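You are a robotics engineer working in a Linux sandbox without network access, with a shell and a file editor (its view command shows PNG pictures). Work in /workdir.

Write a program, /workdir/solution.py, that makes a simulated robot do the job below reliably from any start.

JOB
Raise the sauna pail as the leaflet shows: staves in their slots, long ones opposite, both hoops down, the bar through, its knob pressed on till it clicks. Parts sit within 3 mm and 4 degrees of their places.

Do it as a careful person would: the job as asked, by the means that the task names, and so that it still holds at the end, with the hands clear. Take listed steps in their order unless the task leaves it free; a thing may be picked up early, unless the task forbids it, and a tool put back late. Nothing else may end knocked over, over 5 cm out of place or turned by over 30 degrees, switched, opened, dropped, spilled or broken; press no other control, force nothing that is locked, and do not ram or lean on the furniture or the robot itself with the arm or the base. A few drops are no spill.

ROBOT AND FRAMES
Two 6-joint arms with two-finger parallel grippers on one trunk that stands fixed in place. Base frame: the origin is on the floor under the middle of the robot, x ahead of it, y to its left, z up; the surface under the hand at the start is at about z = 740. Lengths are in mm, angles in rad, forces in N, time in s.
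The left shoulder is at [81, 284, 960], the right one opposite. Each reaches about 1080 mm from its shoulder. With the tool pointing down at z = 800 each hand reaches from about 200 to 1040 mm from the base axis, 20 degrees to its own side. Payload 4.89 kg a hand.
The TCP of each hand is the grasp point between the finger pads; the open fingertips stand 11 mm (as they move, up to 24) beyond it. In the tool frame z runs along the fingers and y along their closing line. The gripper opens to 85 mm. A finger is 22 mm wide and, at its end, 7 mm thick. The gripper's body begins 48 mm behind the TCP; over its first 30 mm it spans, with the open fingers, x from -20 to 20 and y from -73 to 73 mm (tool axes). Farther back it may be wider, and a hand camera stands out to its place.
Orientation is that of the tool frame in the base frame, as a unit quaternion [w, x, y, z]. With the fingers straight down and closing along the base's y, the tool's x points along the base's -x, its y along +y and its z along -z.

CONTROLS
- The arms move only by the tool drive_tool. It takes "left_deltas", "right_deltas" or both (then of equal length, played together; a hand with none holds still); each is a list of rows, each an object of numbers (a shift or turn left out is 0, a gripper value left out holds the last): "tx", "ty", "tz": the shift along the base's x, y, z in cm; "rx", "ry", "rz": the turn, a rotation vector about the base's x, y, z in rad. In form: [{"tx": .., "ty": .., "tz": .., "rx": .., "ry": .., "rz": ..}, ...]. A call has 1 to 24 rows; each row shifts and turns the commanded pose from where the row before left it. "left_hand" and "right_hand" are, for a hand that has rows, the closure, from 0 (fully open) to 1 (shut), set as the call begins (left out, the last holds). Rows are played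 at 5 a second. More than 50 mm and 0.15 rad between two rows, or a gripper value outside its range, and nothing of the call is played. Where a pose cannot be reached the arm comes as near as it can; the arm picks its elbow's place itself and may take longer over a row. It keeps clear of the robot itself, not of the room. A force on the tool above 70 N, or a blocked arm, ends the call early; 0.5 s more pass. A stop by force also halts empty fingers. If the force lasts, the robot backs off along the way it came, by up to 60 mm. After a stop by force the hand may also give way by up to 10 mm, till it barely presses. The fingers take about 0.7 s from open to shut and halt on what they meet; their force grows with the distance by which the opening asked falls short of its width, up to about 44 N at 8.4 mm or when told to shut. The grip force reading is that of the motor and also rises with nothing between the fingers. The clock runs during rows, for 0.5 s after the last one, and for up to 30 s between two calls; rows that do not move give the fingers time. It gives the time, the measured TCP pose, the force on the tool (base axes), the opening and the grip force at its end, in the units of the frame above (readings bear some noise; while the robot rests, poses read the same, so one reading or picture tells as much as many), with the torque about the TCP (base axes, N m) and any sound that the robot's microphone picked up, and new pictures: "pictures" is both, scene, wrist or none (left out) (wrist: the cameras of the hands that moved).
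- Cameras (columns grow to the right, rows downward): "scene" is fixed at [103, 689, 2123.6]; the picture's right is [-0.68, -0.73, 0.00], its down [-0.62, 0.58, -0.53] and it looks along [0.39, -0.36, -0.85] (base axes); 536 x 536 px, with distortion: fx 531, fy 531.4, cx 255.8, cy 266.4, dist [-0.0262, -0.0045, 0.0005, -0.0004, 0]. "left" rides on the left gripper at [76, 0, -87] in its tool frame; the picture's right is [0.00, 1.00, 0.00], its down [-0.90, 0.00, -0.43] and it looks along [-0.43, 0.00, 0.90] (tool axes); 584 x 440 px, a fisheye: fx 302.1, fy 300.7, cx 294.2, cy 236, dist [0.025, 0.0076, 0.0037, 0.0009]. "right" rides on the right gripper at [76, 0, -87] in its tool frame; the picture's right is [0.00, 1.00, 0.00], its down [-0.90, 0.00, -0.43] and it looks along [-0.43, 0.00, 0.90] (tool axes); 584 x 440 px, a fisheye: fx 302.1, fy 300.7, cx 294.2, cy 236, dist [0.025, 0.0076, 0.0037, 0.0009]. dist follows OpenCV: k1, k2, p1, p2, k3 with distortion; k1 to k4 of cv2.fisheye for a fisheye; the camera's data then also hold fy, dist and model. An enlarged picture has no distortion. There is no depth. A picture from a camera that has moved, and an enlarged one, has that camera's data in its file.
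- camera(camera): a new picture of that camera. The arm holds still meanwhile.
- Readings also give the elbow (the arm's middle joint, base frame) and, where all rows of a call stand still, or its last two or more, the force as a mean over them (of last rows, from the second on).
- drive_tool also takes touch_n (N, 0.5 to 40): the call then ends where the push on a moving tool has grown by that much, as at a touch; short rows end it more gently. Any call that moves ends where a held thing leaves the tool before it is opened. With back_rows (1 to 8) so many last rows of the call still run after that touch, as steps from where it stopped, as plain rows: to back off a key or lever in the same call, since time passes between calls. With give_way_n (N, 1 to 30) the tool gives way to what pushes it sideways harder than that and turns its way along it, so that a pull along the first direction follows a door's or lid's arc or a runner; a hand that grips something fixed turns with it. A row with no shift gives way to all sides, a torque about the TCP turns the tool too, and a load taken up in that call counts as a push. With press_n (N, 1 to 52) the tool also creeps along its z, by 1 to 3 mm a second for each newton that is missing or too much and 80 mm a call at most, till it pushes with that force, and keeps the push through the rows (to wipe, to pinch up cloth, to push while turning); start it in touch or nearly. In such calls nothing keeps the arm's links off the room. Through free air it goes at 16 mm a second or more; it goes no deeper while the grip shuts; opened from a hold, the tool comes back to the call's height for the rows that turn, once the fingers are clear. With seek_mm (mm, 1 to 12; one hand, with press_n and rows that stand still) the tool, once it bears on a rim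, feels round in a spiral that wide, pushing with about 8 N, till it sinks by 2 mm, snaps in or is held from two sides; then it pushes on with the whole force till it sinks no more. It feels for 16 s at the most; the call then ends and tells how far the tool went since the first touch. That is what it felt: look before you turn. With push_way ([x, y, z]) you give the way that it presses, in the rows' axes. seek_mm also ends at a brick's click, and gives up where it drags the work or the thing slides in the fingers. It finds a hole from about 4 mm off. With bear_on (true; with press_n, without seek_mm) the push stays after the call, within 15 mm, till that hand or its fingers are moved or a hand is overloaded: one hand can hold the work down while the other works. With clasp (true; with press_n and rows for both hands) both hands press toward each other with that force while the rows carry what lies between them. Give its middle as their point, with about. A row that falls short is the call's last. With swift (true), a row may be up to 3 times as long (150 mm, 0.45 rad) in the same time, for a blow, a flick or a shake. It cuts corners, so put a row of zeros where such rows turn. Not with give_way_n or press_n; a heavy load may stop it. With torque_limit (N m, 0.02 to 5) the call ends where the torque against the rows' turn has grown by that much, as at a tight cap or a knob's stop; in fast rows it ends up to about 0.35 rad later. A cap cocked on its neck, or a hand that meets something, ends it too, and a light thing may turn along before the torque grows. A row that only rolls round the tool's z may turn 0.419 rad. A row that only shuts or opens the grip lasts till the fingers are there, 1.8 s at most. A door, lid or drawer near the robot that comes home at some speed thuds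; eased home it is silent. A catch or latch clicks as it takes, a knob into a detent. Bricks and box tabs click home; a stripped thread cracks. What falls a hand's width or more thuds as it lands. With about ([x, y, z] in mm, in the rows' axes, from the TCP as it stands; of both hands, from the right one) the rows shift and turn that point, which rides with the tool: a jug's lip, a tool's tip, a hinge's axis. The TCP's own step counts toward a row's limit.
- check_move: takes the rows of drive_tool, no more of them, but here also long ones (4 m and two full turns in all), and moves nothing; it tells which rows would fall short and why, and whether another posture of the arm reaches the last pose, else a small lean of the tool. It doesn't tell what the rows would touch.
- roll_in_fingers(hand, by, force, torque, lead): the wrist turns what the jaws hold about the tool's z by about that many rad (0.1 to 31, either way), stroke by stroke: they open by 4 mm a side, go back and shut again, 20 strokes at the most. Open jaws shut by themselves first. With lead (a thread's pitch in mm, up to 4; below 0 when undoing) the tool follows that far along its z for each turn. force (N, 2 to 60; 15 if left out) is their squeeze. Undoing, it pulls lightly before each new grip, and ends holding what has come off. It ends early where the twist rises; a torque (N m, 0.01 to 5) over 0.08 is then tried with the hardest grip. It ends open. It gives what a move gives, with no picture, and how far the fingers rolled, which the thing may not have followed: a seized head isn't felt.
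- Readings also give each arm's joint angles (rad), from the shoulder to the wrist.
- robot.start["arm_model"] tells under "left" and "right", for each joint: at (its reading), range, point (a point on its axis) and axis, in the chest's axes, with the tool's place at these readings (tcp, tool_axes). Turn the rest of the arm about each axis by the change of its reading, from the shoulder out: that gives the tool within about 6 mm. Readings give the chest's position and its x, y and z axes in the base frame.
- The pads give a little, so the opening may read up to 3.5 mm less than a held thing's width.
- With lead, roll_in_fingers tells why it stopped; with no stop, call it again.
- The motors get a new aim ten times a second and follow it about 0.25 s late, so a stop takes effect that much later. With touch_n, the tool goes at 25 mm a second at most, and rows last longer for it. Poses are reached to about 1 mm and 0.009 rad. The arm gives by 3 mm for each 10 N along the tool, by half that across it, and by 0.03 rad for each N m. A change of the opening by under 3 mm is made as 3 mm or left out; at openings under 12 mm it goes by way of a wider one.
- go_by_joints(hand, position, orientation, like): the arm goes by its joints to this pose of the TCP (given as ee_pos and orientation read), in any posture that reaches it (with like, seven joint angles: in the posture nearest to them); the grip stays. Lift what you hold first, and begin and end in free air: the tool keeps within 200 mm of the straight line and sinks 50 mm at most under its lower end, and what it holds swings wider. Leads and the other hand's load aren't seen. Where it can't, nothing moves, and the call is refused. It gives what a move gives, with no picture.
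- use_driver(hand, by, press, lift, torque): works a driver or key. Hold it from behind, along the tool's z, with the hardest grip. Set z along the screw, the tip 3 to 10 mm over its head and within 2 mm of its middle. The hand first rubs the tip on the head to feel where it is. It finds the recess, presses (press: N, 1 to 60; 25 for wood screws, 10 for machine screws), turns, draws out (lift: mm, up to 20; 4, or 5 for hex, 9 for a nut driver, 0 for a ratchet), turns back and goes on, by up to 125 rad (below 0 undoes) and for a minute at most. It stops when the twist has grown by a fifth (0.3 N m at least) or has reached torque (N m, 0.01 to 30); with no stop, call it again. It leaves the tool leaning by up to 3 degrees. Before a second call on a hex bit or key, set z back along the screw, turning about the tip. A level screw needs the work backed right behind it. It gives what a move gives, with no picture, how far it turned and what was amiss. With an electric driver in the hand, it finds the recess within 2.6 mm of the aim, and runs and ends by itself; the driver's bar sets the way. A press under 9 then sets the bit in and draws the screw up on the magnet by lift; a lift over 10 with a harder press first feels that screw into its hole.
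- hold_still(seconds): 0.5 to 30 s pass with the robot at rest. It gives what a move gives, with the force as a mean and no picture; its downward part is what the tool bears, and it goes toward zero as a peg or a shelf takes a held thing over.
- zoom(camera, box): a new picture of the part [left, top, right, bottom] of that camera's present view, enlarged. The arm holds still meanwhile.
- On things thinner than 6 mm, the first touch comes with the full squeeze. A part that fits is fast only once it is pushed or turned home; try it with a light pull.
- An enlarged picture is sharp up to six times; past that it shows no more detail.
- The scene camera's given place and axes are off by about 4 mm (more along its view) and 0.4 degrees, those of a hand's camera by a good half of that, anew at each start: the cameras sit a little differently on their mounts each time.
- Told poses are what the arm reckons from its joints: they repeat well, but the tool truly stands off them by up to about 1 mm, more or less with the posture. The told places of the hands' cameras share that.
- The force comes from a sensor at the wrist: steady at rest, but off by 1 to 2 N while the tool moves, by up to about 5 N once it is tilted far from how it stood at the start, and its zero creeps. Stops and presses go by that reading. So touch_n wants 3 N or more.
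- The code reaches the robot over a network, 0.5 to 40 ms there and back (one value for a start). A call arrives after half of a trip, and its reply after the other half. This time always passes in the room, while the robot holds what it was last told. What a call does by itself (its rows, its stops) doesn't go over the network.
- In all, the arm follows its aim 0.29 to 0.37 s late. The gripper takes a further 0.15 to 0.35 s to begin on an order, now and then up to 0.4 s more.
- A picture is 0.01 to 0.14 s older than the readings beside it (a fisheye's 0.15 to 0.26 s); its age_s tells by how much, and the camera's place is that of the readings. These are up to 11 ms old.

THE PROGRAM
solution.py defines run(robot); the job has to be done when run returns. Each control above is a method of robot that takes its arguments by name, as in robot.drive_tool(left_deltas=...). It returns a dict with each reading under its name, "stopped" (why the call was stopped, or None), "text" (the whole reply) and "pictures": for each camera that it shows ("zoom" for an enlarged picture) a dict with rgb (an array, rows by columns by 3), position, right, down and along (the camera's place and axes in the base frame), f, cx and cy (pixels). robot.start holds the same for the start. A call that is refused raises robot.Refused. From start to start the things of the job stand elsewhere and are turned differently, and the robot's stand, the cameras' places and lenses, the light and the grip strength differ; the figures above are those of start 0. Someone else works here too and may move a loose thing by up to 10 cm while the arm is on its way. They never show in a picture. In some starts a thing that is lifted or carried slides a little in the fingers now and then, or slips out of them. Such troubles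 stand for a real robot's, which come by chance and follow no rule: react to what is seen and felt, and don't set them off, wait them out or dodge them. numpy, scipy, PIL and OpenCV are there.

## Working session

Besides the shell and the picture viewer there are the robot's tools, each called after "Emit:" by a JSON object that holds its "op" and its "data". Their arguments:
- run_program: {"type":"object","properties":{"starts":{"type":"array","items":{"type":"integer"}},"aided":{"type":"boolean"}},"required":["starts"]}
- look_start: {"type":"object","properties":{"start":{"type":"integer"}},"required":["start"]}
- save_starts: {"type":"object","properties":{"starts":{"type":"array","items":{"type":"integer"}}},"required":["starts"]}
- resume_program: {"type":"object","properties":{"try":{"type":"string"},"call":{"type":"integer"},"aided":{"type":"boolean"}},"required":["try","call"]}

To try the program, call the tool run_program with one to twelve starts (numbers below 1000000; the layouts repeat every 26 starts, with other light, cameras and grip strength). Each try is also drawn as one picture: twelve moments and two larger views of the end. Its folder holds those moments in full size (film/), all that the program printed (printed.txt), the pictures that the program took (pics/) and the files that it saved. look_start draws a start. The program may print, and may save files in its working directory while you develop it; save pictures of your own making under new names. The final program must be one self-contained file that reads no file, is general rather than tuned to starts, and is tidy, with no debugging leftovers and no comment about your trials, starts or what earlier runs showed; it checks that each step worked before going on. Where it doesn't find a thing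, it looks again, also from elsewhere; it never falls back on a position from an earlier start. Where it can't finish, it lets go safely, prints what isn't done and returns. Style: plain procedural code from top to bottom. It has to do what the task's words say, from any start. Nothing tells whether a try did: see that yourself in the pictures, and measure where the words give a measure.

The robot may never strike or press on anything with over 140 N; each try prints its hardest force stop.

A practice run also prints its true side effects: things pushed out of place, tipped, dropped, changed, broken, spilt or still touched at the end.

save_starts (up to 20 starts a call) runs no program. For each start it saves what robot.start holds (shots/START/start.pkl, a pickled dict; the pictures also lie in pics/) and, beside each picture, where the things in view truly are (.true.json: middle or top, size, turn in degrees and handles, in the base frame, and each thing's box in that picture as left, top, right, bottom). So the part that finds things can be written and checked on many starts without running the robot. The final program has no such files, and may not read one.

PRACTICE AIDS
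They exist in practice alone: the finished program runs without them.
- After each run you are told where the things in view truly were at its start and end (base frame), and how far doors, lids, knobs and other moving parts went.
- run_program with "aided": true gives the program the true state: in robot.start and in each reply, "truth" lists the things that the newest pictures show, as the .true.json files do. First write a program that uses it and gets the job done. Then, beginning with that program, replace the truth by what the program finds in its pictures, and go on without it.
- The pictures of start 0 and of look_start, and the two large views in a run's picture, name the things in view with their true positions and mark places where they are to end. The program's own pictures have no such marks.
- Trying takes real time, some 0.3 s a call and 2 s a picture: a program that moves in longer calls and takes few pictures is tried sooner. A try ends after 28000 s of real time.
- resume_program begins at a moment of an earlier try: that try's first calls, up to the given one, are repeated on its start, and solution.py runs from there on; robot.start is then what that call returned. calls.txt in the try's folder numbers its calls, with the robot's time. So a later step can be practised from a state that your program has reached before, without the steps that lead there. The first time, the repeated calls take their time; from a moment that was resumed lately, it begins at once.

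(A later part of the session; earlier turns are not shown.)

```bash
cd /workdir; cat dev/p9_rest.py
```

```text
# ---------------------------------------------------------------- fetching hoops, bar and knob
BAR_HOME = pose_of([0, UPPER_RADIUS, HOLE_HEIGHT], axes_from(-EY, EX))


def thing_way(name, hand):
    """Poses of a thing at the pail: where it starts on its way in, and how far the hand takes it."""
    base = world["bases"][hand]
    if name in HOOP_SIZES:
        return [base @ shift(z=TOP["long"] + 25), base @ shift(z=TOP["short"] + 13 - HOOP_SIZES[name][2])]
    if name == "bar":
        return [base @ BAR_HOME @ shift(z=-BAR_LENGTH - 20), base @ BAR_HOME]
    return [base @ BAR_HOME @ shift(z=BAR_LENGTH + 110), base @ BAR_HOME @ shift(z=2 * UPPER_RADIUS)]


def thing_grasps(name):
    """Tool poses, in a thing's frame and short of their roll round its axis, with their costs and the width."""
    if name in HOOP_SIZES:
        inner, outer, height = HOOP_SIZES[name]
        return tool_on([(inner + outer) / 2, 0, height], -EZ, np.array([EX, -EX]), 4.5, 11), np.zeros(2), 4.5
    width, way = (2 * HEAD_RADIUS, 1) if name == "bar" else (2 * KNOB_RADIUS, -1)
    pitch, side = grid(np.radians([0, 15, 30, 45, 60]), [1, -1])
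    along = np.cos(pitch)[:, None] * EX + np.sin(pitch)[:, None] * way * EZ
    depth = 7 - 4 * pitch
    back = 1.5 + 11 * np.cos(pitch) + depth * np.sin(pitch)
    T = tool_on(-way * back[:, None] * EZ, along, side[:, None] * EY, width, depth)
    return T, ((pitch - (0.26 if name == "bar" else 0.8)) / 0.4) ** 2 + 2 * (way * T[:, 2, 0] > 0), width


def rolled(grasps):
    """The grasps in all their rolls round the z axis; the roll is the first index."""
    return np.array([turned(k * np.pi / 16 * EZ) @ grasps for k in range(32)])


def fitting_grasp(name, hand, grasp, width):
    """Cost and roll of a grasp with which the hand can best take the thing on its way at the pail."""
    grasps, boxes = rolled(grasp), scene_boxes(name)
    start, end = (S @ grasps for S in thing_way(name, hand))
    good = reaches(hand, end, start)
    good[good] = hand_gap(end[good], width + 14, boxes) > -1
    good[good] = links_gap(hand, end[good], boxes) > 10
    cost = 0.3 * joint_cost(inverse(hand, end), inverse(hand, rest_pose(hand))) + 2 * (1 + end[:, 2, 2])
    cost = np.where(good, cost + (6 - hand_gap(end, width + 40, boxes, 6.0)) / 8, np.inf)
    return cost.min(), grasps[cost.argmin()]


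def plan_thing(name, S):
    """The best way to take a thing at the pose S so that the same hand can fit it."""
    grasps, costs, width = thing_grasps(name)
    best = {"cost": np.inf}
    for hand in {"bar": ["left"], "knob": ["right"]}.get(name, HANDS):
        cost = np.tile(costs + [fitting_grasp(name, hand, grasp, width)[0] for grasp in grasps], 32)
        T = (S @ rolled(grasps)).reshape(-1, 4, 4)
        cost = np.where(T[:, 2, 2] < -0.45, cost + 30 * T[:, 2, 1] ** 2 + jitter(len(T)), np.inf)
        total, _, k = best_grasp(T, cost, width + 22, width, {hand: 0}, scene_boxes(name), thing_boxes(name, S), 0.5)
        if total < best["cost"]:
            best = {"cost": total, "hand": hand, "tool": T[k], "opening": width + 22, "width": width}
            best["info"] = (T[k][:3, 2], T[k][:3, 0])  #DEV
    if not np.isfinite(best["cost"]):
        raise Trouble("the %s can't be taken where it is" % NAMES[name])
    return best


def look_for_thing(robot, name):
    """Finds a thing where it was last, else round there, else anywhere on the bench; the last look is a close one."""
    things, radius = world["things"], 55.0 if name == "knob" else 125.0
    for _ in range(3):
        if name not in things:
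            take_stock(robot, 2 + world["troubles"] % 2)
        for more in (0, 120) if name in things else ():
            centre = np.append(apply(things[name], middle_of(name))[:2], TABLE + 12)
            views = look_at(robot, "left" if centre[1] > 0 else "right", centre, radius + more, max(200, 1.9 * (radius + more)))
            grade, T = find_thing(name, views, centre, radius + more)
            if grade > 0.52:
                things[name] = T
                if not more and length(apply(T, middle_of(name))[:2] - centre[:2]) < 30:
                    return T
                break
        else:
            things.pop(name, None)
    raise Trouble("the %s wasn't found" % NAMES[name])


def bring(robot, name):
    """Takes a thing to the pail and looks how it sits in the hand. Gives the hand and its pose in the thing's frame."""
    hand = next((hand for hand in HANDS if arms[hand]["held"]), None)
    if hand is None:
        S = look_for_thing(robot, name)
        plan = plan_thing(name, S)
        pick_up(robot, name, S, plan)
        hand = plan["hand"]
        del world["things"][name]
    held, other = arms[hand]["held"], OTHER[hand]
    cost, grasp = fitting_grasp(name, hand, invert(held["grip"]), held["width"])
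    hold(hand, name, invert(grasp), held["width"])
    way = thing_way(name, hand)
    watching = watching_pose(other, apply(way[0], middle_of(name)), EY if name == "knob" else EX, [S @ grasp for S in way])
    trace("bring", name, hand, round(cost, 1), (way[1] @ grasp)[:3, 3], (way[1] @ grasp)[:3, 2], inverse(hand, way[1] @ grasp)[0])  #DEV
    move(robot, {hand: way[0] @ grasp, other: watching}, {other: OPEN}, still=2)
    require_hold(hand)
    locate_held(robot, hand, hand)
    return hand, invert(arms[hand]["held"]["grip"])


def let_go(robot, hand):
    width = arms[hand]["held"]["width"]
    forget_load(hand)
    set_width(robot, hand, width + 14)


def set_down(robot, hand):
    """Lowers what the hand holds till it rests on something, and lets go of it."""
    if not arms[hand]["engaged"]:
        T = parking_pose(hand) if arms[hand]["held"]["kind"] in STAVES else world["taken at"]
        if T is not None and travel(robot, {hand: shift(z=70) @ T}):
            go(robot, hand, shift(z=15) @ T)
        reach_down(robot, hand, shift(z=TABLE - arms[hand]["aim"][2, 3]) @ arms[hand]["aim"])
    let_go(robot, hand)
    back_off(robot, hand)


# ---------------------------------------------------------------- the hoops
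def lower_hoop(robot, name):
    """Lowers a hoop round the staves as far as the fingers can go, and lets it slide from there."""
    hand, grasp = bring(robot, name)
    high, _ = thing_way(name, hand)
    tips = apply(grasp, fingertip(arms[hand]["width"]) * EZ)[2]
    go(robot, hand, high @ grasp)
    world["at pail"] = name
    trimmed = np.eye(4)
    for height in (TOP["long"] + 5, TOP["long"] - 20, TOP["short"] + 10, TOP["short"] + 2 - tips):
        T = world["bases"][hand] @ shift(z=height) @ grasp
        left = reach_down(robot, hand, trimmed @ T, 4.0)
        trace("   down", height, left, (invert(world["bases"][hand]) @ held_pose(hand))[:3, 3], arms[hand]["force"], arms[hand]["moment"], world["calls"])  #DEV
        if left > 3:
            break
        if height > TOP["short"]:
            trimmed = trim(robot, hand, T, invert(grasp)[:3, 3], trimmed)
    require_hold(hand)
    if height - 3 + left > TOP["long"] - 15:
        go(robot, hand, high @ grasp, step=10.0)
        raise Trouble("the %s didn't pass the long staves" % NAMES[name])
    let_go(robot, hand)
    go(robot, hand, shift(z=90) @ arms[hand]["aim"])


def spot_hoop(name, views):
    """Grade and pose, in the pail's frame, of the hoop as it hangs round the staves."""
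    _, outer, height = HOOP_SIZES[name]
    z, tilt, way = grid(np.arange(HOOP_SEATS[name], TOP["long"], 3), np.radians([0, 3, 6, 10, 15]), np.arange(8) * np.pi / 4)
    poses, darkness = pose_of(z[:, None] * EZ, rotation(tilt[:, None] * heading(way))), 0
    for view in views:
        ring, light = circle(outer)[::3], np.log(view["rgb"][..., 1] + np.float32(15))
        ring = ring[(unit(camera_pose(view)[:3, 3] - ring) * unit(ring)).sum(1) > 0.3]
        for level, weight in ((0.2 * height, -1), (0.8 * height, -1), (-4, 1), (height + 7, 1)):
            darkness = darkness + weight * sample(light, project(view, apply(poses, ring + level * EZ))).mean(1)
    starts = [shift(z=HOOP_SEATS[name])] + [poses[k[darkness[k].argmax()]] for k in np.array_split(np.arange(len(z)), 10)]
    fits = [fit_model(MODELS[name], T, views, (4, 2.5, 1.5, 1.0), 0, (3, 3, 3, 0.05, 0.05, 0.001), [(WALL, np.eye(4))]) for T in starts]
    trace("hoop", name, "views", views[0].get("n"), [(round(float(g), 2), round(float(T[2, 3]))) for T, g in fits], max(fits, key=lambda f: f[1])[0][:3, 2:].T.ravel())  #DEV
    T, grade = max(fits, key=lambda fit: fit[1])
    return grade, T


def press_hoop(robot, name, T):
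    """Presses with shut fingers on the high side of a hoop that has stuck at the pose T in the pail's frame."""
    inner, _, height = HOOP_SIZES[name]
    angle, tilt = grid(np.arange(32) * np.pi / 16, np.radians([10, 18, 28]))
    out = heading(angle)
    corners = apply(T, (inner + 0.4) * out + height * EZ)
    along = -np.cos(tilt)[:, None] * EZ - np.sin(tilt)[:, None] * out
    tools = tool_on(corners, along, np.cross(out, EZ), 0, 0) @ shift(x=11)
    stroke = np.minimum(corners[:, 2] - height - HOOP_SEATS[name], 25) + 5
    best, boxes = (np.inf, None, None), scene_boxes(name)
    for hand in HANDS:
        way = [world["bases"][hand] @ pose_of(far * out + np.reshape(up, (-1, 1)) * EZ) @ tools
               for far, up in ((30, 90), (15, 12), (0, 8), (0, -stroke))]
        good = reaches(hand, *way)
        for poses in way:
            good[good] = hand_gap(poses[good], 0, boxes) > -1
        cost = 4 * tilt - corners[:, 2] + 0.5 * joint_cost(inverse(hand, way[2]), inverse(hand, rest_pose(hand)))
        cost = np.where(good, cost + 2 * np.cos(angle - world["pressed at"]), np.inf)
        if cost.min() < best[0]:
            best, k = (cost.min(), hand, [poses[cost.argmin()] for poses in way]), cost.argmin()
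    _, hand, way = best
    if hand is None:
        raise Trouble("the %s can't be reached where it sticks" % NAMES[name])
    world["pressed at"] = angle[k]
    move(robot, {hand: way[0]}, {hand: 0})
    go(robot, hand, way[1])
    reach_down(robot, hand, way[2])
    trimmed = trim(robot, hand, way[2], fingertip(0) * EZ)
    left = reach_down(robot, hand, trimmed @ way[3], 18.0)
    trace("   pressed", hand, np.degrees([angle[k], tilt[k]]), "stroke", stroke[k], "left", left, arms[hand]["force"])  #DEV
    go(robot, hand, way[1], way[0], step=15.0)


def view_hoops(robot):
    points = np.vstack([around(z * EZ, 108) for z in (-8, TOP["long"])])
    return view_pail(robot, points, [(hand, (x, y * SIDE[hand], 150)) for x, y in ((-220, 130), (60, 250)) for hand in HANDS])


def hoop_is_down(name, T):
    return apply(T, circle(HOOP_SIZES[name][0]))[:, 2].max() < HOOP_SEATS[name] + 2.5


def fit_hoop(robot, name):
    """One move towards having the hoop down on its seat."""
    if world["at pail"] != name or any(arms[hand]["held"] for hand in HANDS):
        lower_hoop(robot, name)
    grade, T = spot_hoop(name, view_hoops(robot))
    if grade < 0.45:
        world["at pail"] = None
        raise Trouble("the %s isn't round the staves" % NAMES[name])
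    if hoop_is_down(name, T):
        world["things"][name] = world["base"] @ T
        world["fitted"].append(name)
    else:
        press_hoop(robot, name, T)


# ---------------------------------------------------------------- the bar
HOLE = np.array([-1.5, 0, HOLE_HEIGHT])
HOLES = np.array([apply(slot_frame(slot), HOLE) for slot in LONG_SLOTS])
EARS = [(STAVES["long"], slot_frame(slot)) for slot in LONG_SLOTS]


def spot_hole(views, k, bar):
    """The middle of the left or the right long stave's hole, in the pail's frame."""
    fits = [fit_model(EAR, EARS[k][1] @ turned(lean * EY), views, (3, 1.8, 1.0), 0, (0.3, 0.3, 0.7, 0.01, 0.02, 0.015),
                      [(MODELS["bar"], bar)]) for lean in 0.022 * np.arange(-3, 5)]
    T, grade = max(fits, key=lambda fit: fit[1])
    trace("   ear", k, round(grade, 2), apply(T, HOLE) - HOLES[k])  #DEV
    if grade < 0.4:
        raise Trouble("a long stave wasn't seen clearly")
    return apply(T, HOLE)


def view_bar(robot):
    """Views of the bar's place, by the left hand alone while the right one holds something."""
    points = np.stack(grid([-25, 25], [-120, 135], [HOLE_HEIGHT - 35, TOP["long"] + 8]), -1)
    hand = "left" if arms["right"]["held"] else "right"
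    return view_pail(robot, points, [(hand, (-30, 90 * SIDE[hand], 240)), ("left", (-220, 70, 70)), (hand, (-220, -70, 70))])


def spot_bar(views, guesses):
    """Grade and pose, in the pail's frame, of the bar as it lies in the holes."""
    fits = [fit_model(MODELS["bar"], T, views, (6, 3, 1.8, 1.0), -0.7, (6, 6, 6, 0.05, 0.05, 0.001), EARS) for T in guesses]
    bar, grade = max(fits, key=lambda fit: fit[1])
    trace("   bar views", views[0].get("n"), round(grade, 2), "head", bar[:3, 3], "tip", apply(bar, BAR_LENGTH * EZ))  #DEV
    return grade, bar


def sight_tip(robot, k):
    """Looks closely at a hole and the held bar's tip. Gives the hole in the pail's frame and from the tip."""
    base, eyes = world["bases"]["left"], [("right", (-210, -17, 60)), ("right", (-25, -17, 215))]
    world["from above"] = not world["from above"]
    points = HOLES[k] + np.stack(grid([-25, 25], [-40, 75], [-28, 33]), -1)
    views = view_pail(robot, points, eyes[::-1] if world["from above"] else eyes)
    require_hold("left")
    guess = invert(base) @ held_pose("left")
    fits = [fit_model(TIP, guess @ turned(sag * guess[0, :3]), views, (4, 2.5, 1.5, 1.0), -0.7, (1.5, 1.5, 2, 0.03, 0.03, 0.001), EARS)
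            for sag in 0.025 * np.arange(-3, 6)]
    bar, grade = max(fits, key=lambda fit: fit[1])
    trace("   tip views", views[0]["n"], round(grade, 2), apply(bar, BAR_LENGTH * EZ) - HOLES[k], "moved in hand", (apply(bar, [[0, 0, 0], [0, 0, BAR_LENGTH]]) - apply(guess, [[0, 0, 0], [0, 0, BAR_LENGTH]])).ravel())  #DEV
    if grade < 0.45:
        raise Trouble("the bar wasn't seen clearly")
    hold("left", "bar", invert(arms["left"]["pose"]) @ base @ bar, arms["left"]["held"]["width"])
    hole = spot_hole(views, k, bar)
    return hole, hole - apply(bar, BAR_LENGTH * EZ)


def guide_bar(robot, holes, tip_y):
    """Brings the held bar, by the readings, in line with the holes and its tip to this y of the pail's frame."""
    base, way = world["bases"]["left"], unit(holes[1] - holes[0])
    head = holes[0] + way * ((tip_y - holes[0, 1]) / way[1] - BAR_LENGTH)
    for gain in (1.0, 0.7, 0.6, 0.5):
        bar = invert(base) @ held_pose("left")
        change = invert(bar) @ pose_of(head, axes_from(way, bar[:3, 1]))
        ends = np.array([[0, 0, 0], [0, 0, BAR_LENGTH]])
        misses = apply(change, ends) - ends
        trace("      guide", tip_y, misses.ravel(), arms["left"]["force"])  #DEV
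        if length(misses[:, :2]).max() < 0.8 and abs(misses[0, 2]) < 2:
            return
        change = pose_of(gain * change[:3, 3], rotation(gain * turn_between(np.eye(4), change)))
        if reach_down(robot, "left", base @ bar @ change @ invert(base @ bar) @ arms["left"]["aim"], 6.0) > 4:
            raise Trouble("the bar met something")
        require_hold("left")


def push_bar(robot, tip_y):
    """Moves the held bar along its length till its tip is at this y of the pail's frame."""
    way = apply(invert(world["bases"]["left"]) @ held_pose("left"), BAR_LENGTH * EZ)[1] - tip_y
    left = reach_down(robot, "left", pose_of(way * held_pose("left")[:3, 2]) @ arms["left"]["aim"], 4.0)
    trace("      push", round(way, 1), "left", left, arms["left"]["force"])  #DEV
    require_hold("left")


def pass_hole(robot, k, holes):
    """Gets the bar's tip through the first or the second hole, whose place in holes is brought up to date."""
    before = HOLES[k, 1] + 14
    for aside in 1.8 * np.array([(0, 0, 0), (0, 0, 0), (0, 0, 1), (0, 0, -1), (1, 0, 0), (-1, 0, 0)]):
        guide_bar(robot, holes, before)
        for _ in range(3):
            holes[k], off = sight_tip(robot, k)
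            if k == 1:
                bar = invert(world["bases"]["left"]) @ held_pose("left")
                holes[0] = apply(bar, apply(invert(bar), HOLES[0]) * EZ)
            guide_bar(robot, holes + np.outer(np.arange(2) >= k, aside), before)
            if length(off[::2]) < 3:
                break
        push_bar(robot, max(HOLES[k, 1] - 24, UPPER_RADIUS - BAR_LENGTH))
        _, off = sight_tip(robot, k)
        if off[1] > 0 and length(off[::2]) < 4:
            return
        push_bar(robot, before)
    raise Trouble("the bar didn't find its hole")


def bar_is_through(robot):
    """Looks whether the bar lies through both holes, and enters it where it lies in the first."""
    views = view_bar(robot)
    grade, bar = spot_bar(views, [turned(sag * EX, HOLES[0]) @ BAR_HOME @ shift(z=-out)
                                  for sag in (0, 0.12, 0.24, -0.2) for out in range(0, 130, 10)])
    if grade < 0.5 or length(apply(invert(bar), HOLES[0])[:2]) > 6:
        world["things"].pop("bar", None)
        return False
    world["bar"], world["things"]["bar"] = bar, world["bases"]["left"] @ bar
    off = spot_hole(views, 1, bar) - apply(bar, BAR_LENGTH * EZ)
    return off[1] > 0 and length(off[::2]) < 4.5


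def thread_bar(robot, name):
    """One move towards having the bar through both long staves, with its head at the left one."""
    holes = HOLES.copy()
    if world["at pail"] != name:
        _, grasp = bring(robot, name)
        go(robot, "left", thing_way(name, "left")[0] @ grasp)
        world["at pail"] = name
    elif not arms["left"]["held"]:
        if bar_is_through(robot):
            world["fitted"].append(name)
            return
        if name not in world["things"]:
            world["at pail"] = None
            raise Trouble("the bar isn't in the pail")
        take(robot, name, world["things"][name], plan_thing(name, world["things"][name]))
        require_hold("left")
    world["things"].pop(name, None)
    arms["left"]["engaged"] = True
    for k in (0, 1):
        tip_y = apply(invert(world["bases"]["left"]) @ held_pose("left"), BAR_LENGTH * EZ)[1]
        if k == 1 or tip_y > HOLES[0, 1] - 12:
            for y in np.arange(tip_y - 45, HOLES[k, 1] + 30, -45):
                guide_bar(robot, holes, y)
            pass_hole(robot, k, holes)
    world["things"][name] = held_pose("left")
    let_go(robot, "left")
    back_off(robot, "left")


# ---------------------------------------------------------------- the knob
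def clicked():
    return "snap" in world["heard"] or "click" in world["heard"]


def spot_knob(views):
    """The bar's pose in the pail's frame, and how far the knob is from home; None if it isn't on the bar."""
    grade, bar = spot_bar(views, [BAR_HOME @ shift(z=z) for z in (-12, -6, 0, 6)])
    if grade < 0.4:
        raise Trouble("the bar wasn't seen in its place")
    fits = [fit_model(MODELS["knob"], bar @ shift(z=2 * UPPER_RADIUS + out), views, (3, 1.8, 1.0), -0.7,
                      (1, 1, 3, 0.03, 0.03, 0.001), EARS) for out in (0, 4, 8)]
    knob, grade = max(fits, key=lambda fit: fit[1])
    trace("   knob", round(grade, 2), (invert(bar) @ knob)[:3, 3])  #DEV
    return bar, (invert(bar) @ knob)[2, 3] - 2 * UPPER_RADIUS if grade > 0.5 else None


def stand_fingers(robot, hand, y, clear):
    """Stands the shut fingers on the bar's axis, coming from the hand's own side up to this y of the pail's frame."""
    side = SIDE[hand]
    T = world["bases"][hand] @ tool_on(np.array([0, y + 11 * side, HOLE_HEIGHT - 1.5]), -EZ, side * EX, 0, 7)[0]
    move(robot, {hand: shift(y=side * (clear + 12), z=55) @ T}, {hand: 0})
    go(robot, hand, shift(y=side * (clear + 12)) @ T, shift(y=side * clear) @ T)
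    trimmed = trim(robot, hand, shift(y=side * clear) @ T, fingertip(0) * EZ, way=0 * EY)
    reach_down(robot, hand, trimmed @ T, 4.0)
    trace("   fingers", hand, arms[hand]["pose"][:3, 3] - T[:3, 3], arms[hand]["force"])  #DEV
    return T


def start_knob(robot, grasp):
    """Slides the held knob onto the bar's tip as far as it goes lightly, and lets go of it."""
    tip = apply(world["bar"], BAR_LENGTH * EZ) * [1, 0, 1] + (UPPER_RADIUS - BAR_LENGTH) * EY
    tip = world["bases"]["right"] @ pose_of(tip, BAR_HOME[:3, :3])
    move(robot, {"right": tip @ shift(z=35) @ grasp})
    for aside in 2.0 * np.array([(0, 0), (1, 0), (-1, 0), (0, 1), (0, -1)]):
        reach_down(robot, "right", tip @ shift(*aside, 5) @ grasp, 3.0)
        trimmed = trim(robot, "right", tip @ shift(*aside, 5) @ grasp, invert(grasp)[:3, 3], way=EY)
        reach_down(robot, "right", trimmed @ tip @ shift(*aside, -11) @ grasp, 3.5)
        require_hold("right")
        at = (invert(tip) @ held_pose("right"))[:3, 3]
        trace("   started", aside, at, arms["right"]["force"], arms["left"]["force"])  #DEV
        if at[2] < -5.5 or clicked():
            world["at pail"] = "knob"
            world["things"]["knob"] = held_pose("right")
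            let_go(robot, "right")
            back_off(robot, "right")
            return
    reach_down(robot, "right", tip @ shift(z=35) @ grasp, 3.0)
    raise Trouble("the knob didn't find the bar's tip")


def squeeze(robot, home):
    """Presses with the right hand, up to a little beyond its pose home, while the left holds its place against it."""
    rest, aims = ({hand: arms[hand][key] for hand in HANDS} for key in ("pose", "aim"))
    for _ in range(40):
        off = {hand: (arms[hand]["pose"] - rest[hand])[:3, 3] for hand in HANDS}
        force = max(arms["left"]["force"][1], -arms["right"]["force"][1])
        beyond = (arms["right"]["pose"] - home)[1, 3] - off["left"][1]
        trace("   press", round(beyond, 1), off["right"], arms["right"]["force"], "left", off["left"], arms["left"]["force"])  #DEV
        if clicked() or force > 55 or beyond > 3 + 0.15 * force:
            break
        steps = {"left": -off["left"] * [0.5, 0.9, 0.5], "right": -off["right"] * [0.5, 0, 0.5] + 1.6 * EY}
        if drive(robot, {hand: [pose_of(steps[hand]) @ arms[hand]["aim"]] for hand in HANDS})["stopped"]:
            break
    aims["right"] = shift(y=-3) @ aims["right"]
    ways = {hand: [pose_of(t * (aims[hand] - arms[hand]["aim"])[:3, 3]) @ arms[hand]["aim"] for t in np.linspace(0.2, 1, 5)] for hand in HANDS}
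    drive(robot, ways)


def press_knob(robot, name):
    """One move towards having the knob home: the left hand backs the bar's head while the right presses."""
    if world["at pail"] == name:
        world["bar"], out = spot_knob(view_bar(robot))
        if out is None:
            world["at pail"] = None
            world["things"].pop(name, None)
            raise Trouble("the knob isn't on the bar")
        if out < 4 and clicked() or out < 2.5 and world["presses"] > 1:
            world["fitted"].append(name)
            return
    else:
        _, grasp = bring(robot, name)
        snapshot()  #DEV
        if not bar_is_through(robot):
            world["things"][name] = world["taken at"] @ arms["right"]["held"]["grip"]
            set_down(robot, "right")
            world["fitted"].remove("bar")
            world["at pail"] = "bar"
            raise Trouble("the bar has left its holes")
    world["heard"] = ""
    try:
        stand_fingers(robot, "left", UPPER_RADIUS + HEAD_LENGTH + 0.5, 16 + max(0, world["bar"][1, 3] - UPPER_RADIUS))
        arms["left"]["engaged"] = True
        if arms["right"]["held"]:
            start_knob(robot, grasp)
        if not clicked():
            squeeze(robot, stand_fingers(robot, "right", -UPPER_RADIUS - KNOB_LENGTH, 14))
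            world["presses"] += 1
    finally:
        arms["left"]["engaged"] = False
        ways = {hand: [shift(y=SIDE[hand] * y, z=z) @ arms[hand]["aim"] for y, z in ((8, 0), (20, 0), (20, 30), (20, 60))] for hand in HANDS}
        drive(robot, ways)


# ---------------------------------------------------------------- truing up
def set_upright(robot, k):
    """Takes the left or the right long stave by its top, which sets it upright between the pads."""
    hand = HANDS[k]
    options = world["bases"][hand] @ EARS[k][1] @ tool_on([HOLE[0], 0, TOP["long"]], -EZ, np.array([EX, -EX]), 11, 10.5)
    costs = np.where(reaches(hand, options), joint_cost(inverse(hand, options), posture(hand)), np.inf)
    T = options[costs.argmin()]
    move(robot, {hand: shift(z=55) @ T}, {hand: 38})
    go(robot, hand, shift(z=18) @ T)
    trimmed = trim(robot, hand, shift(z=18) @ T, fingertip(11) * EZ, way=0 * EZ)
    if reach_down(robot, hand, trimmed @ T, 4.0) < 4:
        set_width(robot, hand, 0)
        trace("   upright", k, arms[hand]["width"], arms[hand]["force"], (arms[hand]["pose"] - T)[:3, 3])  #DEV
        set_width(robot, hand, 30)
    go(robot, hand, shift(z=60) @ arms[hand]["aim"], step=15.0)


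def true_up(robot, name):
    """Looks whether hoops, long staves, bar and knob sit in their places, and sets right what doesn't."""
    views = view_hoops(robot)
    for hoop in HOOP_SIZES:
        grade, T = spot_hoop(hoop, views)
        if grade > 0.45 and not hoop_is_down(hoop, T):
            press_hoop(robot, hoop, T)
            return
    views = view_bar(robot)
    bar, out = spot_knob(views)
    if out is None:
        raise Trouble("the knob wasn't seen in its place")
    leans = [length((spot_hole(views, k, bar) - HOLES[k])[:2]) for k in (0, 1)]
    if max(leans) < 2.4 and abs(bar[1, 3] - UPPER_RADIUS) < 2.2:
        world["fitted"].append(name)
        return
    for k in np.argsort(leans)[::-1]:
        if leans[k] > min(1.5, max(leans) - 0.1):
            set_upright(robot, k)
```

```bash
cd /workdir; cat dev/p3_cam.py dev/p4_fit.py
```

```text
# ---------------------------------------------------------------- cameras
def make_view(picture, camera):
    """A picture with its camera's pose as told; the mount's error is added by camera_pose."""
    axes = np.stack([picture["right"], picture["down"], picture["along"]], -1)
    return {"rgb": np.asarray(picture["rgb"]), "camera": camera,
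            "told": pose_of(picture["position"], Rotation.from_matrix(axes).as_matrix()),
            "focal": np.array([picture["f"], picture.get("fy", picture["f"])]),
            "centre": np.array([picture["cx"], picture["cy"]]),
            "model": picture.get("model"), "dist": picture.get("dist")}


def camera_pose(view):
    return view["told"] @ world["mount"].get(view["camera"], np.eye(4))


def to_pixels(view, d):
    """Pixels of points given in the camera's own axes."""
    if view["model"] == "fisheye":
        r = np.hypot(d[..., 0], d[..., 1]) + 1e-9
        t = np.arctan2(r, d[..., 2])
        bent = t * np.polyval(np.append(view["dist"][::-1], 1), t * t)
        xy = d[..., :2] * (bent / r)[..., None]
    else:
        xy = d[..., :2] / np.maximum(d[..., 2:], 1e-3)
        if view["model"]:
            r2 = np.minimum((xy * xy).sum(-1, keepdims=True), 2)
            xy = xy * (1 + view["dist"][0] * r2 + view["dist"][1] * r2 * r2)
    return xy * view["focal"] + view["centre"]


def project(view, points):
    T = camera_pose(view)
    return to_pixels(view, (points - T[:3, 3]) @ T[:3, :3])


def in_picture(view, uv, margin=2):
    height, width = view["rgb"].shape[:2]
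    return ((uv[..., 0] > margin) & (uv[..., 0] < width - 1 - margin)
            & (uv[..., 1] > margin) & (uv[..., 1] < height - 1 - margin))


def sample(image, uv, border=cv2.BORDER_REPLICATE):
    """The image's values at the pixels uv, of any shape."""
    flat = np.clip(uv, -9, 9999).reshape(-1, 2).astype(np.float32)
    padded = np.zeros((len(flat) // 1024 + 1, 1024, 2), np.float32)
    padded.reshape(-1, 2)[:len(flat)] = flat
    values = cv2.remap(image, padded, None, cv2.INTER_LINEAR, borderMode=border)
    return values.reshape((-1,) + image.shape[2:])[:len(flat)].reshape(uv.shape[:-1] + image.shape[2:])


def level_grid(low, high, z, step):
    """Points of a level plane; rows run along x and columns along y."""
    x, y = np.meshgrid(np.arange(low[0], high[0], step), np.arange(low[1], high[1], step), indexing="ij")
    return np.stack([x, y, np.full_like(x, z, dtype=float)], -1)


def arm_depths(view):
    """For each pixel of the view, how far off the robot's own arms cover it, in steps of 4 mm up to 255."""
    depths = np.full(view["rgb"].shape[:2], 255, np.uint8)
    balls = [carried_balls(arms[hand]["pose"], hand_balls(arms[hand]["width"])) for hand in HANDS]
    balls += [link_balls(forward(hand, arms[hand]["q"])[1])[0] for hand in HANDS if hand != view["camera"]]
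    balls = carried_balls(invert(camera_pose(view)), np.concatenate(balls))
    balls = balls[balls[:, 2] > np.maximum(balls[:, 3] + 12, 0.25 * length(balls[:, :3]))]
    for ball in balls[np.argsort(-length(balls[:, :3]))]:
        rim = ball[:3] + (ball[3] + 1) * heading(np.arange(12) * np.pi / 6) @ axes_from(ball[:3], EY).T
        corners = np.clip(to_pixels(view, rim), -4000, 4000).astype(np.int32)
        cv2.fillConvexPoly(depths, corners, int(min(255, length(ball[:3]) / 4)))
    return depths


def in_sight(view, points, uv, margin=2):
    """Which points, seen at the pixels uv, lie in the picture with no arm in front of them."""
    far = np.minimum(length(points - camera_pose(view)[:3, 3]) / 4 + 1.5, 254)
    return in_picture(view, uv, margin) & (sample(view["arms at"], uv) > far)


def take_view(robot, hand, points=None):
    """A picture of the hand's camera, enlarged to the points if there are any."""
    if points is None:
        view = make_view(robot.camera(camera=hand)["pictures"][hand], hand)
    else:
        lens = arms[hand]["lens"]
        uv = to_pixels(lens, apply(invert(arms[hand]["pose"] @ CAMERA), points))
        size = np.array(lens["rgb"].shape[1::-1])
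        low = np.clip(uv.min(0) - 3, 0, size - 40)
        high = np.clip(uv.max(0) + 3, low + 39, size)
        view = make_view(robot.zoom(camera=hand, box=[int(v) for v in (*low, *high)])["pictures"]["zoom"], hand)
    view["arms at"] = arm_depths(view)
    trace_view(view)  #DEV
    return view


def around(centre, radius):
    """Points on a level circle, to enlarge a picture to."""
    return centre + radius * heading(np.linspace(0, 2 * np.pi, 8, endpoint=False))


def look_pose(hand, target, eye, start=None, other_q=None):
    """A tool pose that has the camera near eye and the target in view, clear of the fingers."""
    start = posture(hand) if start is None else start
    nearer = unit((arms[hand]["root"] - eye) * [1, 1, 0])
    spin, above, back = grid(np.arange(16) * np.pi / 8, [0.2, 0.34, 0.48], [0, 35, 70, 110, 160, 220, 300])
    eyes = eye + back[:, None] * nearer
    sight = apply(pose_of(0 * EX, CAMERA[:3, :3]), np.stack([0 * above, -np.sin(above), np.cos(above)], -1))
    R = axes_from(target - eyes, EX) @ rotation(spin[:, None] * EZ) @ np.swapaxes(axes_from(sight, EY), 1, 2)
    T = pose_of(eyes - R @ CAMERA[:3, 3], R)
    q = inverse(hand, T)
    cost = np.where(within_limits(q), joint_cost(q, start) + back / 30 + 2 * np.abs(above - 0.34), np.inf)
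    boxes = obstacles()
    for k in np.argsort(cost)[:80]:
        if (np.isfinite(cost[k]) and room_gap(hand, q[k], boxes)[0] > 15
                and (other_q is None or arm_gap(hand, q[k], other_q).min() > 55)):
            return T[k]
    return None


# ---------------------------------------------------------------- fitting edges to pictures
def edge_hits(view, points, tangents, reach, sign=0):
    """Looks across model edges, up to reach pixels, for the picture's edges.

    Gives the pixels found, the edges' normals and a weight for each. A sign up to 1 favours edges that
    get redder towards their normal, as light wood does; one down to -1 those that get less green, as dark wood does.
    """
    uv = project(view, points)
    along = unit(project(view, points + 0.5 * tangents) - uv)
    normal = np.stack([-along[:, 1], along[:, 0]], -1)
    spacing = max(1.0, reach / 14)
    offsets = spacing * np.arange(-int(reach / spacing) - 2, int(reach / spacing) + 3)
    spots = (uv[:, None, None] + offsets[None, :, None, None] * normal[:, None, None]
             + np.array([-3, -1, 1, 3])[None, None, :, None] * along[:, None, None])
    colours = sample(view["rgb"], spots).astype(np.float32).mean(2)
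    change = (colours[:, 2:] - colours[:, :-2]) / (colours[:, 2:] + colours[:, :-2] + 60).mean(2, keepdims=True)
    sign = np.reshape(sign, (-1, 1))
    strength = length(change) * (1 - 0.85 * np.abs(sign) * np.where(sign > 0, change[..., 0] < 0, change[..., 1] > 0))
    middle, offsets = strength[:, 1:-1], offsets[2:-2]
    peak = (middle >= strength[:, :-2]) & (middle >= strength[:, 2:]) & (middle > 0.02)
    merit = peak * np.sqrt(np.clip(middle, 0, 0.25)) * np.exp(-0.5 * (offsets / (0.7 * reach)) ** 2)
    best, rows = merit.argmax(1), np.arange(len(uv))
    before, top, after = (strength[rows, best + k] for k in range(3))
    found = uv + normal * (offsets[best] + spacing * np.clip(
        0.5 * (after - before) / np.maximum(2 * top - before - after, 1e-6), -0.5, 0.5))[:, None]
    usable = (merit[rows, best] > 0) & in_sight(view, points, found, 4)
    return found, normal, usable * np.clip(top / 0.1, 0, 1)


def solve(misses, weights, start, spread, tolerance, rounds=3):
    """Robust least squares; spread tells how far each value is expected to lie from zero."""
    x, size = start.copy(), np.minimum(spread, 1.0) * 1e-3
    for k in range(rounds):
        miss = misses(x)
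        if k == 0:
            slopes = np.stack([(misses(x + step) - miss) / step.sum() for step in np.diag(size)], -1)
        w = weights / (1 + (miss / tolerance) ** 2) ** 2
        x += np.linalg.solve(slopes.T @ (w[:, None] * slopes) + np.diag(spread ** -2.0),
                             -slopes.T @ (w * miss) - x / spread ** 2)
    return x


def nudge(x):
    """The pose change of three shifts and a rotation vector."""
    return pose_of(x[:3], rotation(x[3:6]))


def scale_of(view, point):
    """Pixels for each mm at a point."""
    d = apply(invert(camera_pose(view)), point)
    return view["focal"][0] / max(length(d) if view["model"] == "fisheye" else d[2], 20)


def outline(corners, spacing, closed=True):
    """Points and tangents along the sides of a polygon."""
    corners = np.array(corners, float)
    points, tangents = [], []
    for a, b in zip(corners if closed else corners[:-1], np.roll(corners, -1, 0)):
        count = max(1, int(round(length(b - a) / spacing)))
        points.append(a + (np.arange(count)[:, None] + 0.5) / count * (b - a))
        tangents.append(np.tile(unit(b - a), (count, 1)))
    return np.concatenate(points), np.concatenate(tangents)


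def slot_frame(k):
    """Slot k in the base's frame: x points outward."""
    return turned(EZ * k * PITCH) @ shift(x=SLOT_RADIUS)


def slot_edges(frames):
    a, b = SLOT_WIDTH / 2, SLOT_LENGTH / 2
    points, tangents = outline([(a, b, 0), (-a, b, 0), (-a, -b, 0), (a, -b, 0)], 4.5)
    return (np.concatenate([apply(T, points) for T in frames]),
            np.concatenate([tangents @ T[:3, :3].T for T in frames]))


# ---------------------------------------------------------------- the base and the cameras' mounts
def spot_base(view):
    """How clearly the view shows a ring of slots, and the ring's pose."""
    step = 2.0
    points = level_grid((400, -450), (1100, 450), TABLE + BASE_HEIGHT, step)
    red = sample(view["rgb"], project(view, points), cv2.BORDER_CONSTANT)[..., 0].astype(np.float32)
    wood = cv2.morphologyEx(red, cv2.MORPH_CLOSE, np.ones((9, 9)))
    dark = np.clip((wood - red) / (wood + 40), 0, 0.5)
    x, y = np.meshgrid(*2 * [np.arange(-46, 47) * step], indexing="ij")
    ring = np.exp(-0.5 * ((np.hypot(x, y) - SLOT_RADIUS) / 3.5) ** 2)
    wave = ring * np.exp(1j * SLOTS * np.arctan2(y, x)) / ring.sum()
    answer = cv2.filter2D(dark, -1, wave.real) + 1j * cv2.filter2D(dark, -1, wave.imag)
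    best = np.unravel_index(np.abs(answer).argmax(), answer.shape)
    return np.abs(answer[best]), pose_of(points[best], rotation(EZ * np.angle(answer[best]) / SLOTS))


def fit_mount(hand, views):
    """Fits the camera's mounting error and the base's pose to views of the slots."""
    points, tangents = slot_edges([slot_frame(k) for k in range(SLOTS)])
    spots = [spot_base(view)[1] for view in views]
    start = spots[int(np.argsort([length((T - world["base"])[:3, 3]) for T in spots])[len(spots) // 2])]
    hits = []
    for view, T in zip(views, spots):
        for reach in (2.5, 1.2, 0.6):
            scale = scale_of(view, T[:3, 3])
            found, normal, weight = edge_hits(view, apply(T, points), tangents @ T[:3, :3].T, reach * scale + 1, 1)

            def misses(x):
                return ((project(view, apply(T @ nudge(x), points)) - found) * normal).sum(1) / scale

            T = T @ nudge(solve(misses, 9 * weight, np.zeros(6), np.array([5, 5, 5, 0.02, 0.02, 0.02]), reach / 2))
        weight = weight * (np.abs(misses(np.zeros(6))) < 0.4)
        trace("slots", hand, round(weight.mean(), 2), T[:3, 3], np.abs(misses(np.zeros(6)))[weight > 0].mean())  #DEV
        if weight.mean() > 0.25 and length((T - start)[:3, 3]) < 15:
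            hits.append((view, found, normal, weight, scale))
    if len(hits) < 3:
        return None

    def misses(x):
        placed = apply(start @ nudge(x[6:]), points)
        return np.concatenate([((to_pixels(view, apply(invert(view["told"] @ nudge(x)), placed)) - found)
                                * normal).sum(1) / scale for view, found, normal, _, scale in hits])

    x, spread = np.zeros(12), np.array([2.5, 2.5, 2.5, 0.005, 0.005, 0.005, 9, 9, 0.7, 0.002, 0.002, 0.03])
    for tolerance in (20, 5, 2):
        x = solve(misses, 0.25 * np.concatenate([hit[3] for hit in hits]), x, spread, tolerance)
    world["mount"][hand] = nudge(x)
    w = np.concatenate([hit[3] for hit in hits]); trace("mount", hand, x[:3], x[3:6] * 1000, (start @ nudge(x[6:]))[:3, 3], x[9:] * 1000, "rms", np.sqrt((misses(x) ** 2 * w).sum() / w.sum()))  #DEV
    return start @ nudge(x[6:])
```

```bash
cd /workdir; cat dev/lg.sh dev/env.py dev/load.py dev/sv.py dev/e9.py; grep -c TROUBLE runs/020_*/log.txt; grep -h -A0 TROUBLE runs/020_*/log.txt | sed 's/.*TROUBLE//' | sort | uniq -c | sort -rn
```

```text
#!/bin/bash
# lg.sh RUN START FROM TO [width] : log lines, compact
sed -n "$3,$4p" /workdir/runs/$1_start$2/log.txt | sed -E 's/^\[ *([0-9]+)\.[0-9]\|[ 0-9]*\|[ 0-9]*\]/\1/; s/np\.float64//g; s/array//g; s/  +/ /g' | cut -c1-${5:-170}
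for f in ('p0_head','p1_kin','p2_move','p3_cam','p4_fit','load'): exec(open(f'/workdir/dev/{f}.py').read())
import os,time
for f in ('p5_find','p6_things','p7_plan','p8_stave','p9_rest'):
    if os.path.exists(f'/workdir/dev/{f}.py'): exec(open(f'/workdir/dev/{f}.py').read())
VERB=[True]
def trace(*a):
    if VERB[0]: print(*a)
world['mount']={}
for h in HANDS: arms[h]={'root':np.array([60,420*SIDE[h],960.]),'load':np.zeros((0,4)),'width':85.}
import glob, pickle, json, sys
sys.path.insert(0,'/workdir/dev')
from mont import mont
np.set_printoptions(precision=2, suppress=True, linewidth=220)
def load_view(f):
    v=pickle.load(open(f,'rb')); v['rgb']=cv2.imdecode(v['rgb'],1); 
    if 'hidden' in v:
        a=dict(arms); arms.update({h:dict(arms[h],**v['arms'][h]) for h in HANDS}); v['arms at']=arm_depths(v); arms.update(a)
    else: v['arms at']=cv2.imdecode(v['arms at'],0)
    v['hidden']=(v['arms at']<255).astype(np.uint8); return v
def load_views(d,idx=None):
    fs=sorted(glob.glob(d+'/views_*.pkl'))
    return [load_view(f) for f in (fs if idx is None else [d+'/views_%03d.pkl'%i for i in idx])]
def truth(s):
    T={}
    for c in ('scene','left','right'):
        for t in json.load(open(f'/workdir/shots/{s%26}/pics/000_{c}.true.json'))['things']: T[tuple(t['centre'])]=t
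    return list(T.values())
def shown(v,mask=True):
    im=v['rgb'][:,:,::-1].copy()
    if mask: cv2.drawContours(im,cv2.findContours(v['hidden'],cv2.RETR_LIST,cv2.CHAIN_APPROX_SIMPLE)[0],-1,(255,0,255),1)
    return im
SV=[0,1,2,4,7,9,14,15,19,23]
def load_run(s,calib=True):
    d=f'/workdir/runs/010_start{s}'; w,tags=pickle.load(open(d+'/world.pkl','rb')); V=load_views(d)
    world.clear(); world.update(w); world['mount']={}
    if calib and os.path.exists(d+'/calib.pkl'): world.update(pickle.load(open(d+'/calib.pkl','rb')))
    return V,tags
def ortho(V,low,high,z,step,T=None,best=False):
    P=level_grid(low,high,z,step)
    if T is not None: P=apply(T,P.reshape(-1,3)).reshape(P.shape)
    acc=np.zeros(P.shape,np.float32); W=np.zeros(P.shape[:2],np.float32)
    for v in V:
        uv=project(v,P); c=camera_pose(v); ok=in_picture(v,uv)&(sample(v['hidden'],uv)==0)&((P-c[:3,3])@c[:3,2]>30)
        w=ok*(unit(c[:3,3]-P)[...,2]**(200 if best else 4)+1e-30)
        acc+=w[...,None]*sample(v['rgb'],uv); W+=w
    return (acc/(W[...,None]+1e-37))[::-1,::-1,::-1].astype(np.uint8).copy()
def ticks(im,low,high,step,every=20):
    for x in range(int(np.ceil(low[0]/every))*every,int(high[0]),every):
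        r=im.shape[0]-1-int(round((x-low[0])/step)); cv2.putText(im,str(x),(0,r+4),0,.35,(255,255,255))
        for y in range(int(np.ceil(low[1]/every))*every,int(high[1]),every):
            c=im.shape[1]-1-int(round((y-low[1])/step)); cv2.circle(im,(c,r),1,(255,255,0),-1); cv2.putText(im,str(y),(c-10,10),0,.35,(255,255,255))
    return im
def draw(im,v,model,T,col,cre=0):
    p,t,w,rim=visible_edges(model,T,camera_pose(v)[:3,3],cre)
    for a,b in zip(project(v,p-2*t),project(v,p+2*t)): cv2.line(im,tuple(np.clip(a*16,-1e5,1e5).astype(int)),tuple(np.clip(b*16,-1e5,1e5).astype(int)),col,1,cv2.LINE_AA,4)
def tiles(V,tags):
    G={}
    for v,g in zip(V,tags):
        if g[0]=='survey': G.setdefault(g[1:3],(g[3],[]))[1].append(v)
    return list(G.values())
def crop(v,c,items,r=80,size=380,cre=1):
    u=project(v,c); k=size/(2*r*scale_of(v,c)); w=dict(v)
    w['focal']=v['focal']*k; w['centre']=(v['centre']-u)*k+size/2
    im=cv2.warpAffine(v['rgb'][:,:,::-1],np.array([[k,0,size/2-k*u[0]],[0,k,size/2-k*u[1]]]),(size,size),flags=cv2.INTER_CUBIC)
    for m,T,col in items: draw(im,w,m,T,col,cre)
    return im
def load_state(d,n=None):
    fs=sorted(glob.glob(d+'/state_*.pkl')); f=fs[-1] if n is None else d+'/state_%04d.pkl'%n
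    w,a,nv=pickle.load(open(f,'rb')); world.clear(); world.update(w); arms.update(a); return nv
# sv.py rundir out cols size idx...   montage of saved views
import sys,pickle,cv2,numpy as np
d,out,cols,size=sys.argv[1],sys.argv[2],int(sys.argv[3]),int(sys.argv[4])
ims=[]
for i in sys.argv[5:]:
    v=pickle.load(open(f'{d}/views_{int(i):03d}.pkl','rb')); im=cv2.imdecode(v['rgb'],1)[:,:,::-1].copy(); h=cv2.imdecode(v['hidden'],0) if 'hidden' in v else (cv2.imdecode(v['arms at'],0)<255).astype(np.uint8)
    cv2.drawContours(im,cv2.findContours(h,cv2.RETR_LIST,cv2.CHAIN_APPROX_SIMPLE)[0],-1,(255,0,255),1)
    k=size/max(im.shape[:2]); im=cv2.resize(im,None,fx=k,fy=k,interpolation=cv2.INTER_AREA); c=np.zeros((size,size,3),np.uint8); c[:im.shape[0],:im.shape[1]]=im[:size,:size]
    cv2.putText(c,i+v['camera'][0],(4,16),0,.6,(0,255,255),2); ims.append(c)
while len(ims)%cols: ims.append(0*ims[0])
cv2.imwrite(out,np.vstack([np.hstack(ims[k:k+cols]) for k in range(0,len(ims),cols)]))


class Enough(Exception):
    pass


full_run = run
def run(robot):
    import glob, json
    cfg = json.load(open("/workdir/dev/e9.json"))
    for f in sorted(glob.glob("/workdir/runs/%s/state_*.pkl" % cfg.get("dir", "*")))[::-1]:
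        w, a, _ = pickle.load(open(f, "rb"))
        if abs(w["clock"] - robot.start["clock"]) < 1 and length(a["left"]["pose"][:3, 3] - robot.start["left_ee_pos"]) < 2: break
    else:
        print("no state"); return
    world.update(w); arms.update(a)
    if "easel" not in world:
        world["easel"] = [b for b in world["fixed"] if abs(b[1][1] - 216) < 1]; world["fixed"] = [b for b in world["fixed"] if abs(b[1][1] - 216) > 1]
    for k, v in {"bumps": [], "dragged": [], "base in doubt": False}.items(): world.setdefault(k, v)
    read(robot.start)
    exec(cfg.get("code", ""), globals(), {"robot": robot})
    old = next_slot
    def limited():
        if len(world["placed"]) >= len(w0) + cfg.get("slots", 99): raise Enough()
        return old()
    w0 = dict(world["placed"]); globals()["next_slot"] = limited
    globals()["get_ready"] = lambda robot: None
    try:
        if cfg.get("slots", 99): full_run(robot)
    except Enough:
        print("enough")
runs/020_start38/log.txt:0
runs/020_start39/log.txt:10
runs/020_start40/log.txt:0
runs/020_start41/log.txt:2
runs/020_start42/log.txt:2
runs/020_start43/log.txt:17
runs/020_start44/log.txt:2
runs/020_start45/log.txt:0
runs/020_start46/log.txt:2
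runs/020_start47/log.txt:0
runs/020_start48/log.txt:0
runs/020_start49/log.txt:15
     49 --
     25  no short stave was found that can be taken
      9  the part didn't stay in the fingers
      8  the knob can't be taken where it is
      5  the arms found no way
      3  the fingers met something on their way down
```

```bash
cd /workdir; grep -n TROUBLE runs/020_*/log.txt | sed -E 's/runs\/020_//; s/\/log.txt//; s/\|[ 0-9]*\|[ 0-9]*\]//' | cut -c1-110; N=$(grep -n "=== knob" runs/020_start39/log.txt | head -1 | cut -d: -f1); dev/lg.sh 020 39 $N $((N+22)) 220
```

```text
start39:235:[ 930.2 TROUBLE the part didn't stay in the fingers
start39:354:[1313.8 TROUBLE the part didn't stay in the fingers
start39:359:[1333.1 TROUBLE the knob can't be taken where it is
start39:362:[1343.7 TROUBLE the knob can't be taken where it is
start39:365:[1353.6 TROUBLE the knob can't be taken where it is
start39:368:[1363.3 TROUBLE the knob can't be taken where it is
start39:371:[1373.0 TROUBLE the knob can't be taken where it is
start39:374:[1383.0 TROUBLE the knob can't be taken where it is
start39:377:[1392.7 TROUBLE the knob can't be taken where it is
start39:380:[1402.4 TROUBLE the knob can't be taken where it is
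start41:41:[ 115.2 TROUBLE the fingers met something on their way down
start41:61:[ 203.0 TROUBLE the part didn't stay in the fingers
start42:41:[ 116.6 TROUBLE the fingers met something on their way down
start42:73:[ 259.1 TROUBLE the fingers met something on their way down
start43:49:[ 152.5 TROUBLE the part didn't stay in the fingers
start43:148:[ 561.1 TROUBLE the part didn't stay in the fingers
start43:183:[ 715.2 TROUBLE the arms found no way
start43:207:[ 833.9 TROUBLE the arms found no way
start43:239:[ 989.5 TROUBLE the part didn't stay in the fingers
start43:328:[1331.8 TROUBLE no short stave was found that can be taken
start43:335:[1417.2 TROUBLE no short stave was found that can be taken
start43:342:[1478.3 TROUBLE no short stave was found that can be taken
start43:355:[1619.2 TROUBLE no short stave was found that can be taken
start43:362:[1677.8 TROUBLE no short stave was found that can be taken
start43:369:[1768.7 TROUBLE no short stave was found that can be taken
start43:382:[1878.0 TROUBLE no short stave was found that can be taken
start43:389:[1966.6 TROUBLE no short stave was found that can be taken
start43:396:[2026.4 TROUBLE no short stave was found that can be taken
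start43:409:[2168.4 TROUBLE no short stave was found that can be taken
start43:416:[2226.2 TROUBLE no short stave was found that can be taken
start43:423:[2314.9 TROUBLE no short stave was found that can be taken
start44:117:[ 444.6 TROUBLE the arms found no way
start44:369:[1339.8 TROUBLE the arms found no way
start46:183:[ 721.7 TROUBLE the part didn't stay in the fingers
start46:206:[ 846.9 TROUBLE the arms found no way
start49:96:[ 359.6 TROUBLE the part didn't stay in the fingers
start49:130:[ 520.8 TROUBLE the part didn't stay in the fingers
start49:293:[1395.9 TROUBLE no short stave was found that can be taken
start49:313:[1482.7 TROUBLE no short stave was found that can be taken
start49:334:[1726.8 TROUBLE no short stave was found that can be taken
start49:348:[1880.0 TROUBLE no short stave was found that can be taken
start49:383:[2264.4 TROUBLE no short stave was found that can be taken
start49:397:[2417.4 TROUBLE no short stave was found that can be taken
start49:411:[2574.6 TROUBLE no short stave was found that can be taken
start49:446:[2965.0 TROUBLE no short stave was found that can be taken
start49:460:[3124.2 TROUBLE no short stave was found that can be taken
start49:474:[3277.7 TROUBLE no short stave was found that can be taken
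start49:509:[3627.2 TROUBLE no short stave was found that can be taken
start49:523:[3779.3 TROUBLE no short stave was found that can be taken
start49:537:[3932.7 TROUBLE no short stave was found that can be taken
1291 === knob calls 884
1300 thing knob 0.94 (([ 673.83, -379.12, 740.99]), ([0.01, 0. , 1. ])) [0.94 0.79 0.65 0.63]
1300 pick right knob [ 673.89 -379.11 750.99] 1.6 (([-0.14, 0.69, -0.71]), ([-0.13, 0.69, 0.71])) 48.0
1305 check view 265 0.96 [ 0.04 -0.15 0.05]
1311 shut 25.9 [ 2.2 -1.3 -0.5]
1313 TEXT ['stopped in row 3 (right hand): the held thing left the tool; the commanded pose is now the measured one'] {}
1313 TROUBLE the part didn't stay in the fingers
1316 === knob calls 901
1321 thing knob 0.0 None [0.]
1327 thing knob 0.87 (([ 613.33, -256.38, 759.39]), ([ 0.02, -0.06, -1. ])) [0.87 0.75 0.64 0.63]
1333 thing knob 0.92 (([ 614.05, -257.16, 760.01]), ([-0.01, 0.01, -1. ])) [0.92 0.89 0.64 0.63]
1333 TROUBLE the knob can't be taken where it is
1338 === knob calls 922
1343 thing knob 0.9 (([ 614.52, -256.5 , 760.37]), ([-0.03, -0. , -1. ])) [0.9 0.89 0.67 0.62]
1343 TROUBLE the knob can't be taken where it is
1347 === knob calls 931
1353 thing knob 0.92 (([ 614.21, -256.53, 760.09]), ([-0.01, -0. , -1. ])) [0.92 0.89 0.65 0.63]
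1353 TROUBLE the knob can't be taken where it is
1357 === knob calls 940
1363 thing knob 0.89 (([ 614.4 , -257.05, 759.78]), ([-0.02, 0.01, -1. ])) [0.89 0.86 0.64 0.63]
1363 TROUBLE the knob can't be taken where it is
1367 === knob calls 949
1373 thing knob 0.89 (([ 614.3 , -256.49, 760.3 ]), ([-0.02, 0.01, -1. ])) [0.89 0.87 0.63 0.62]
```

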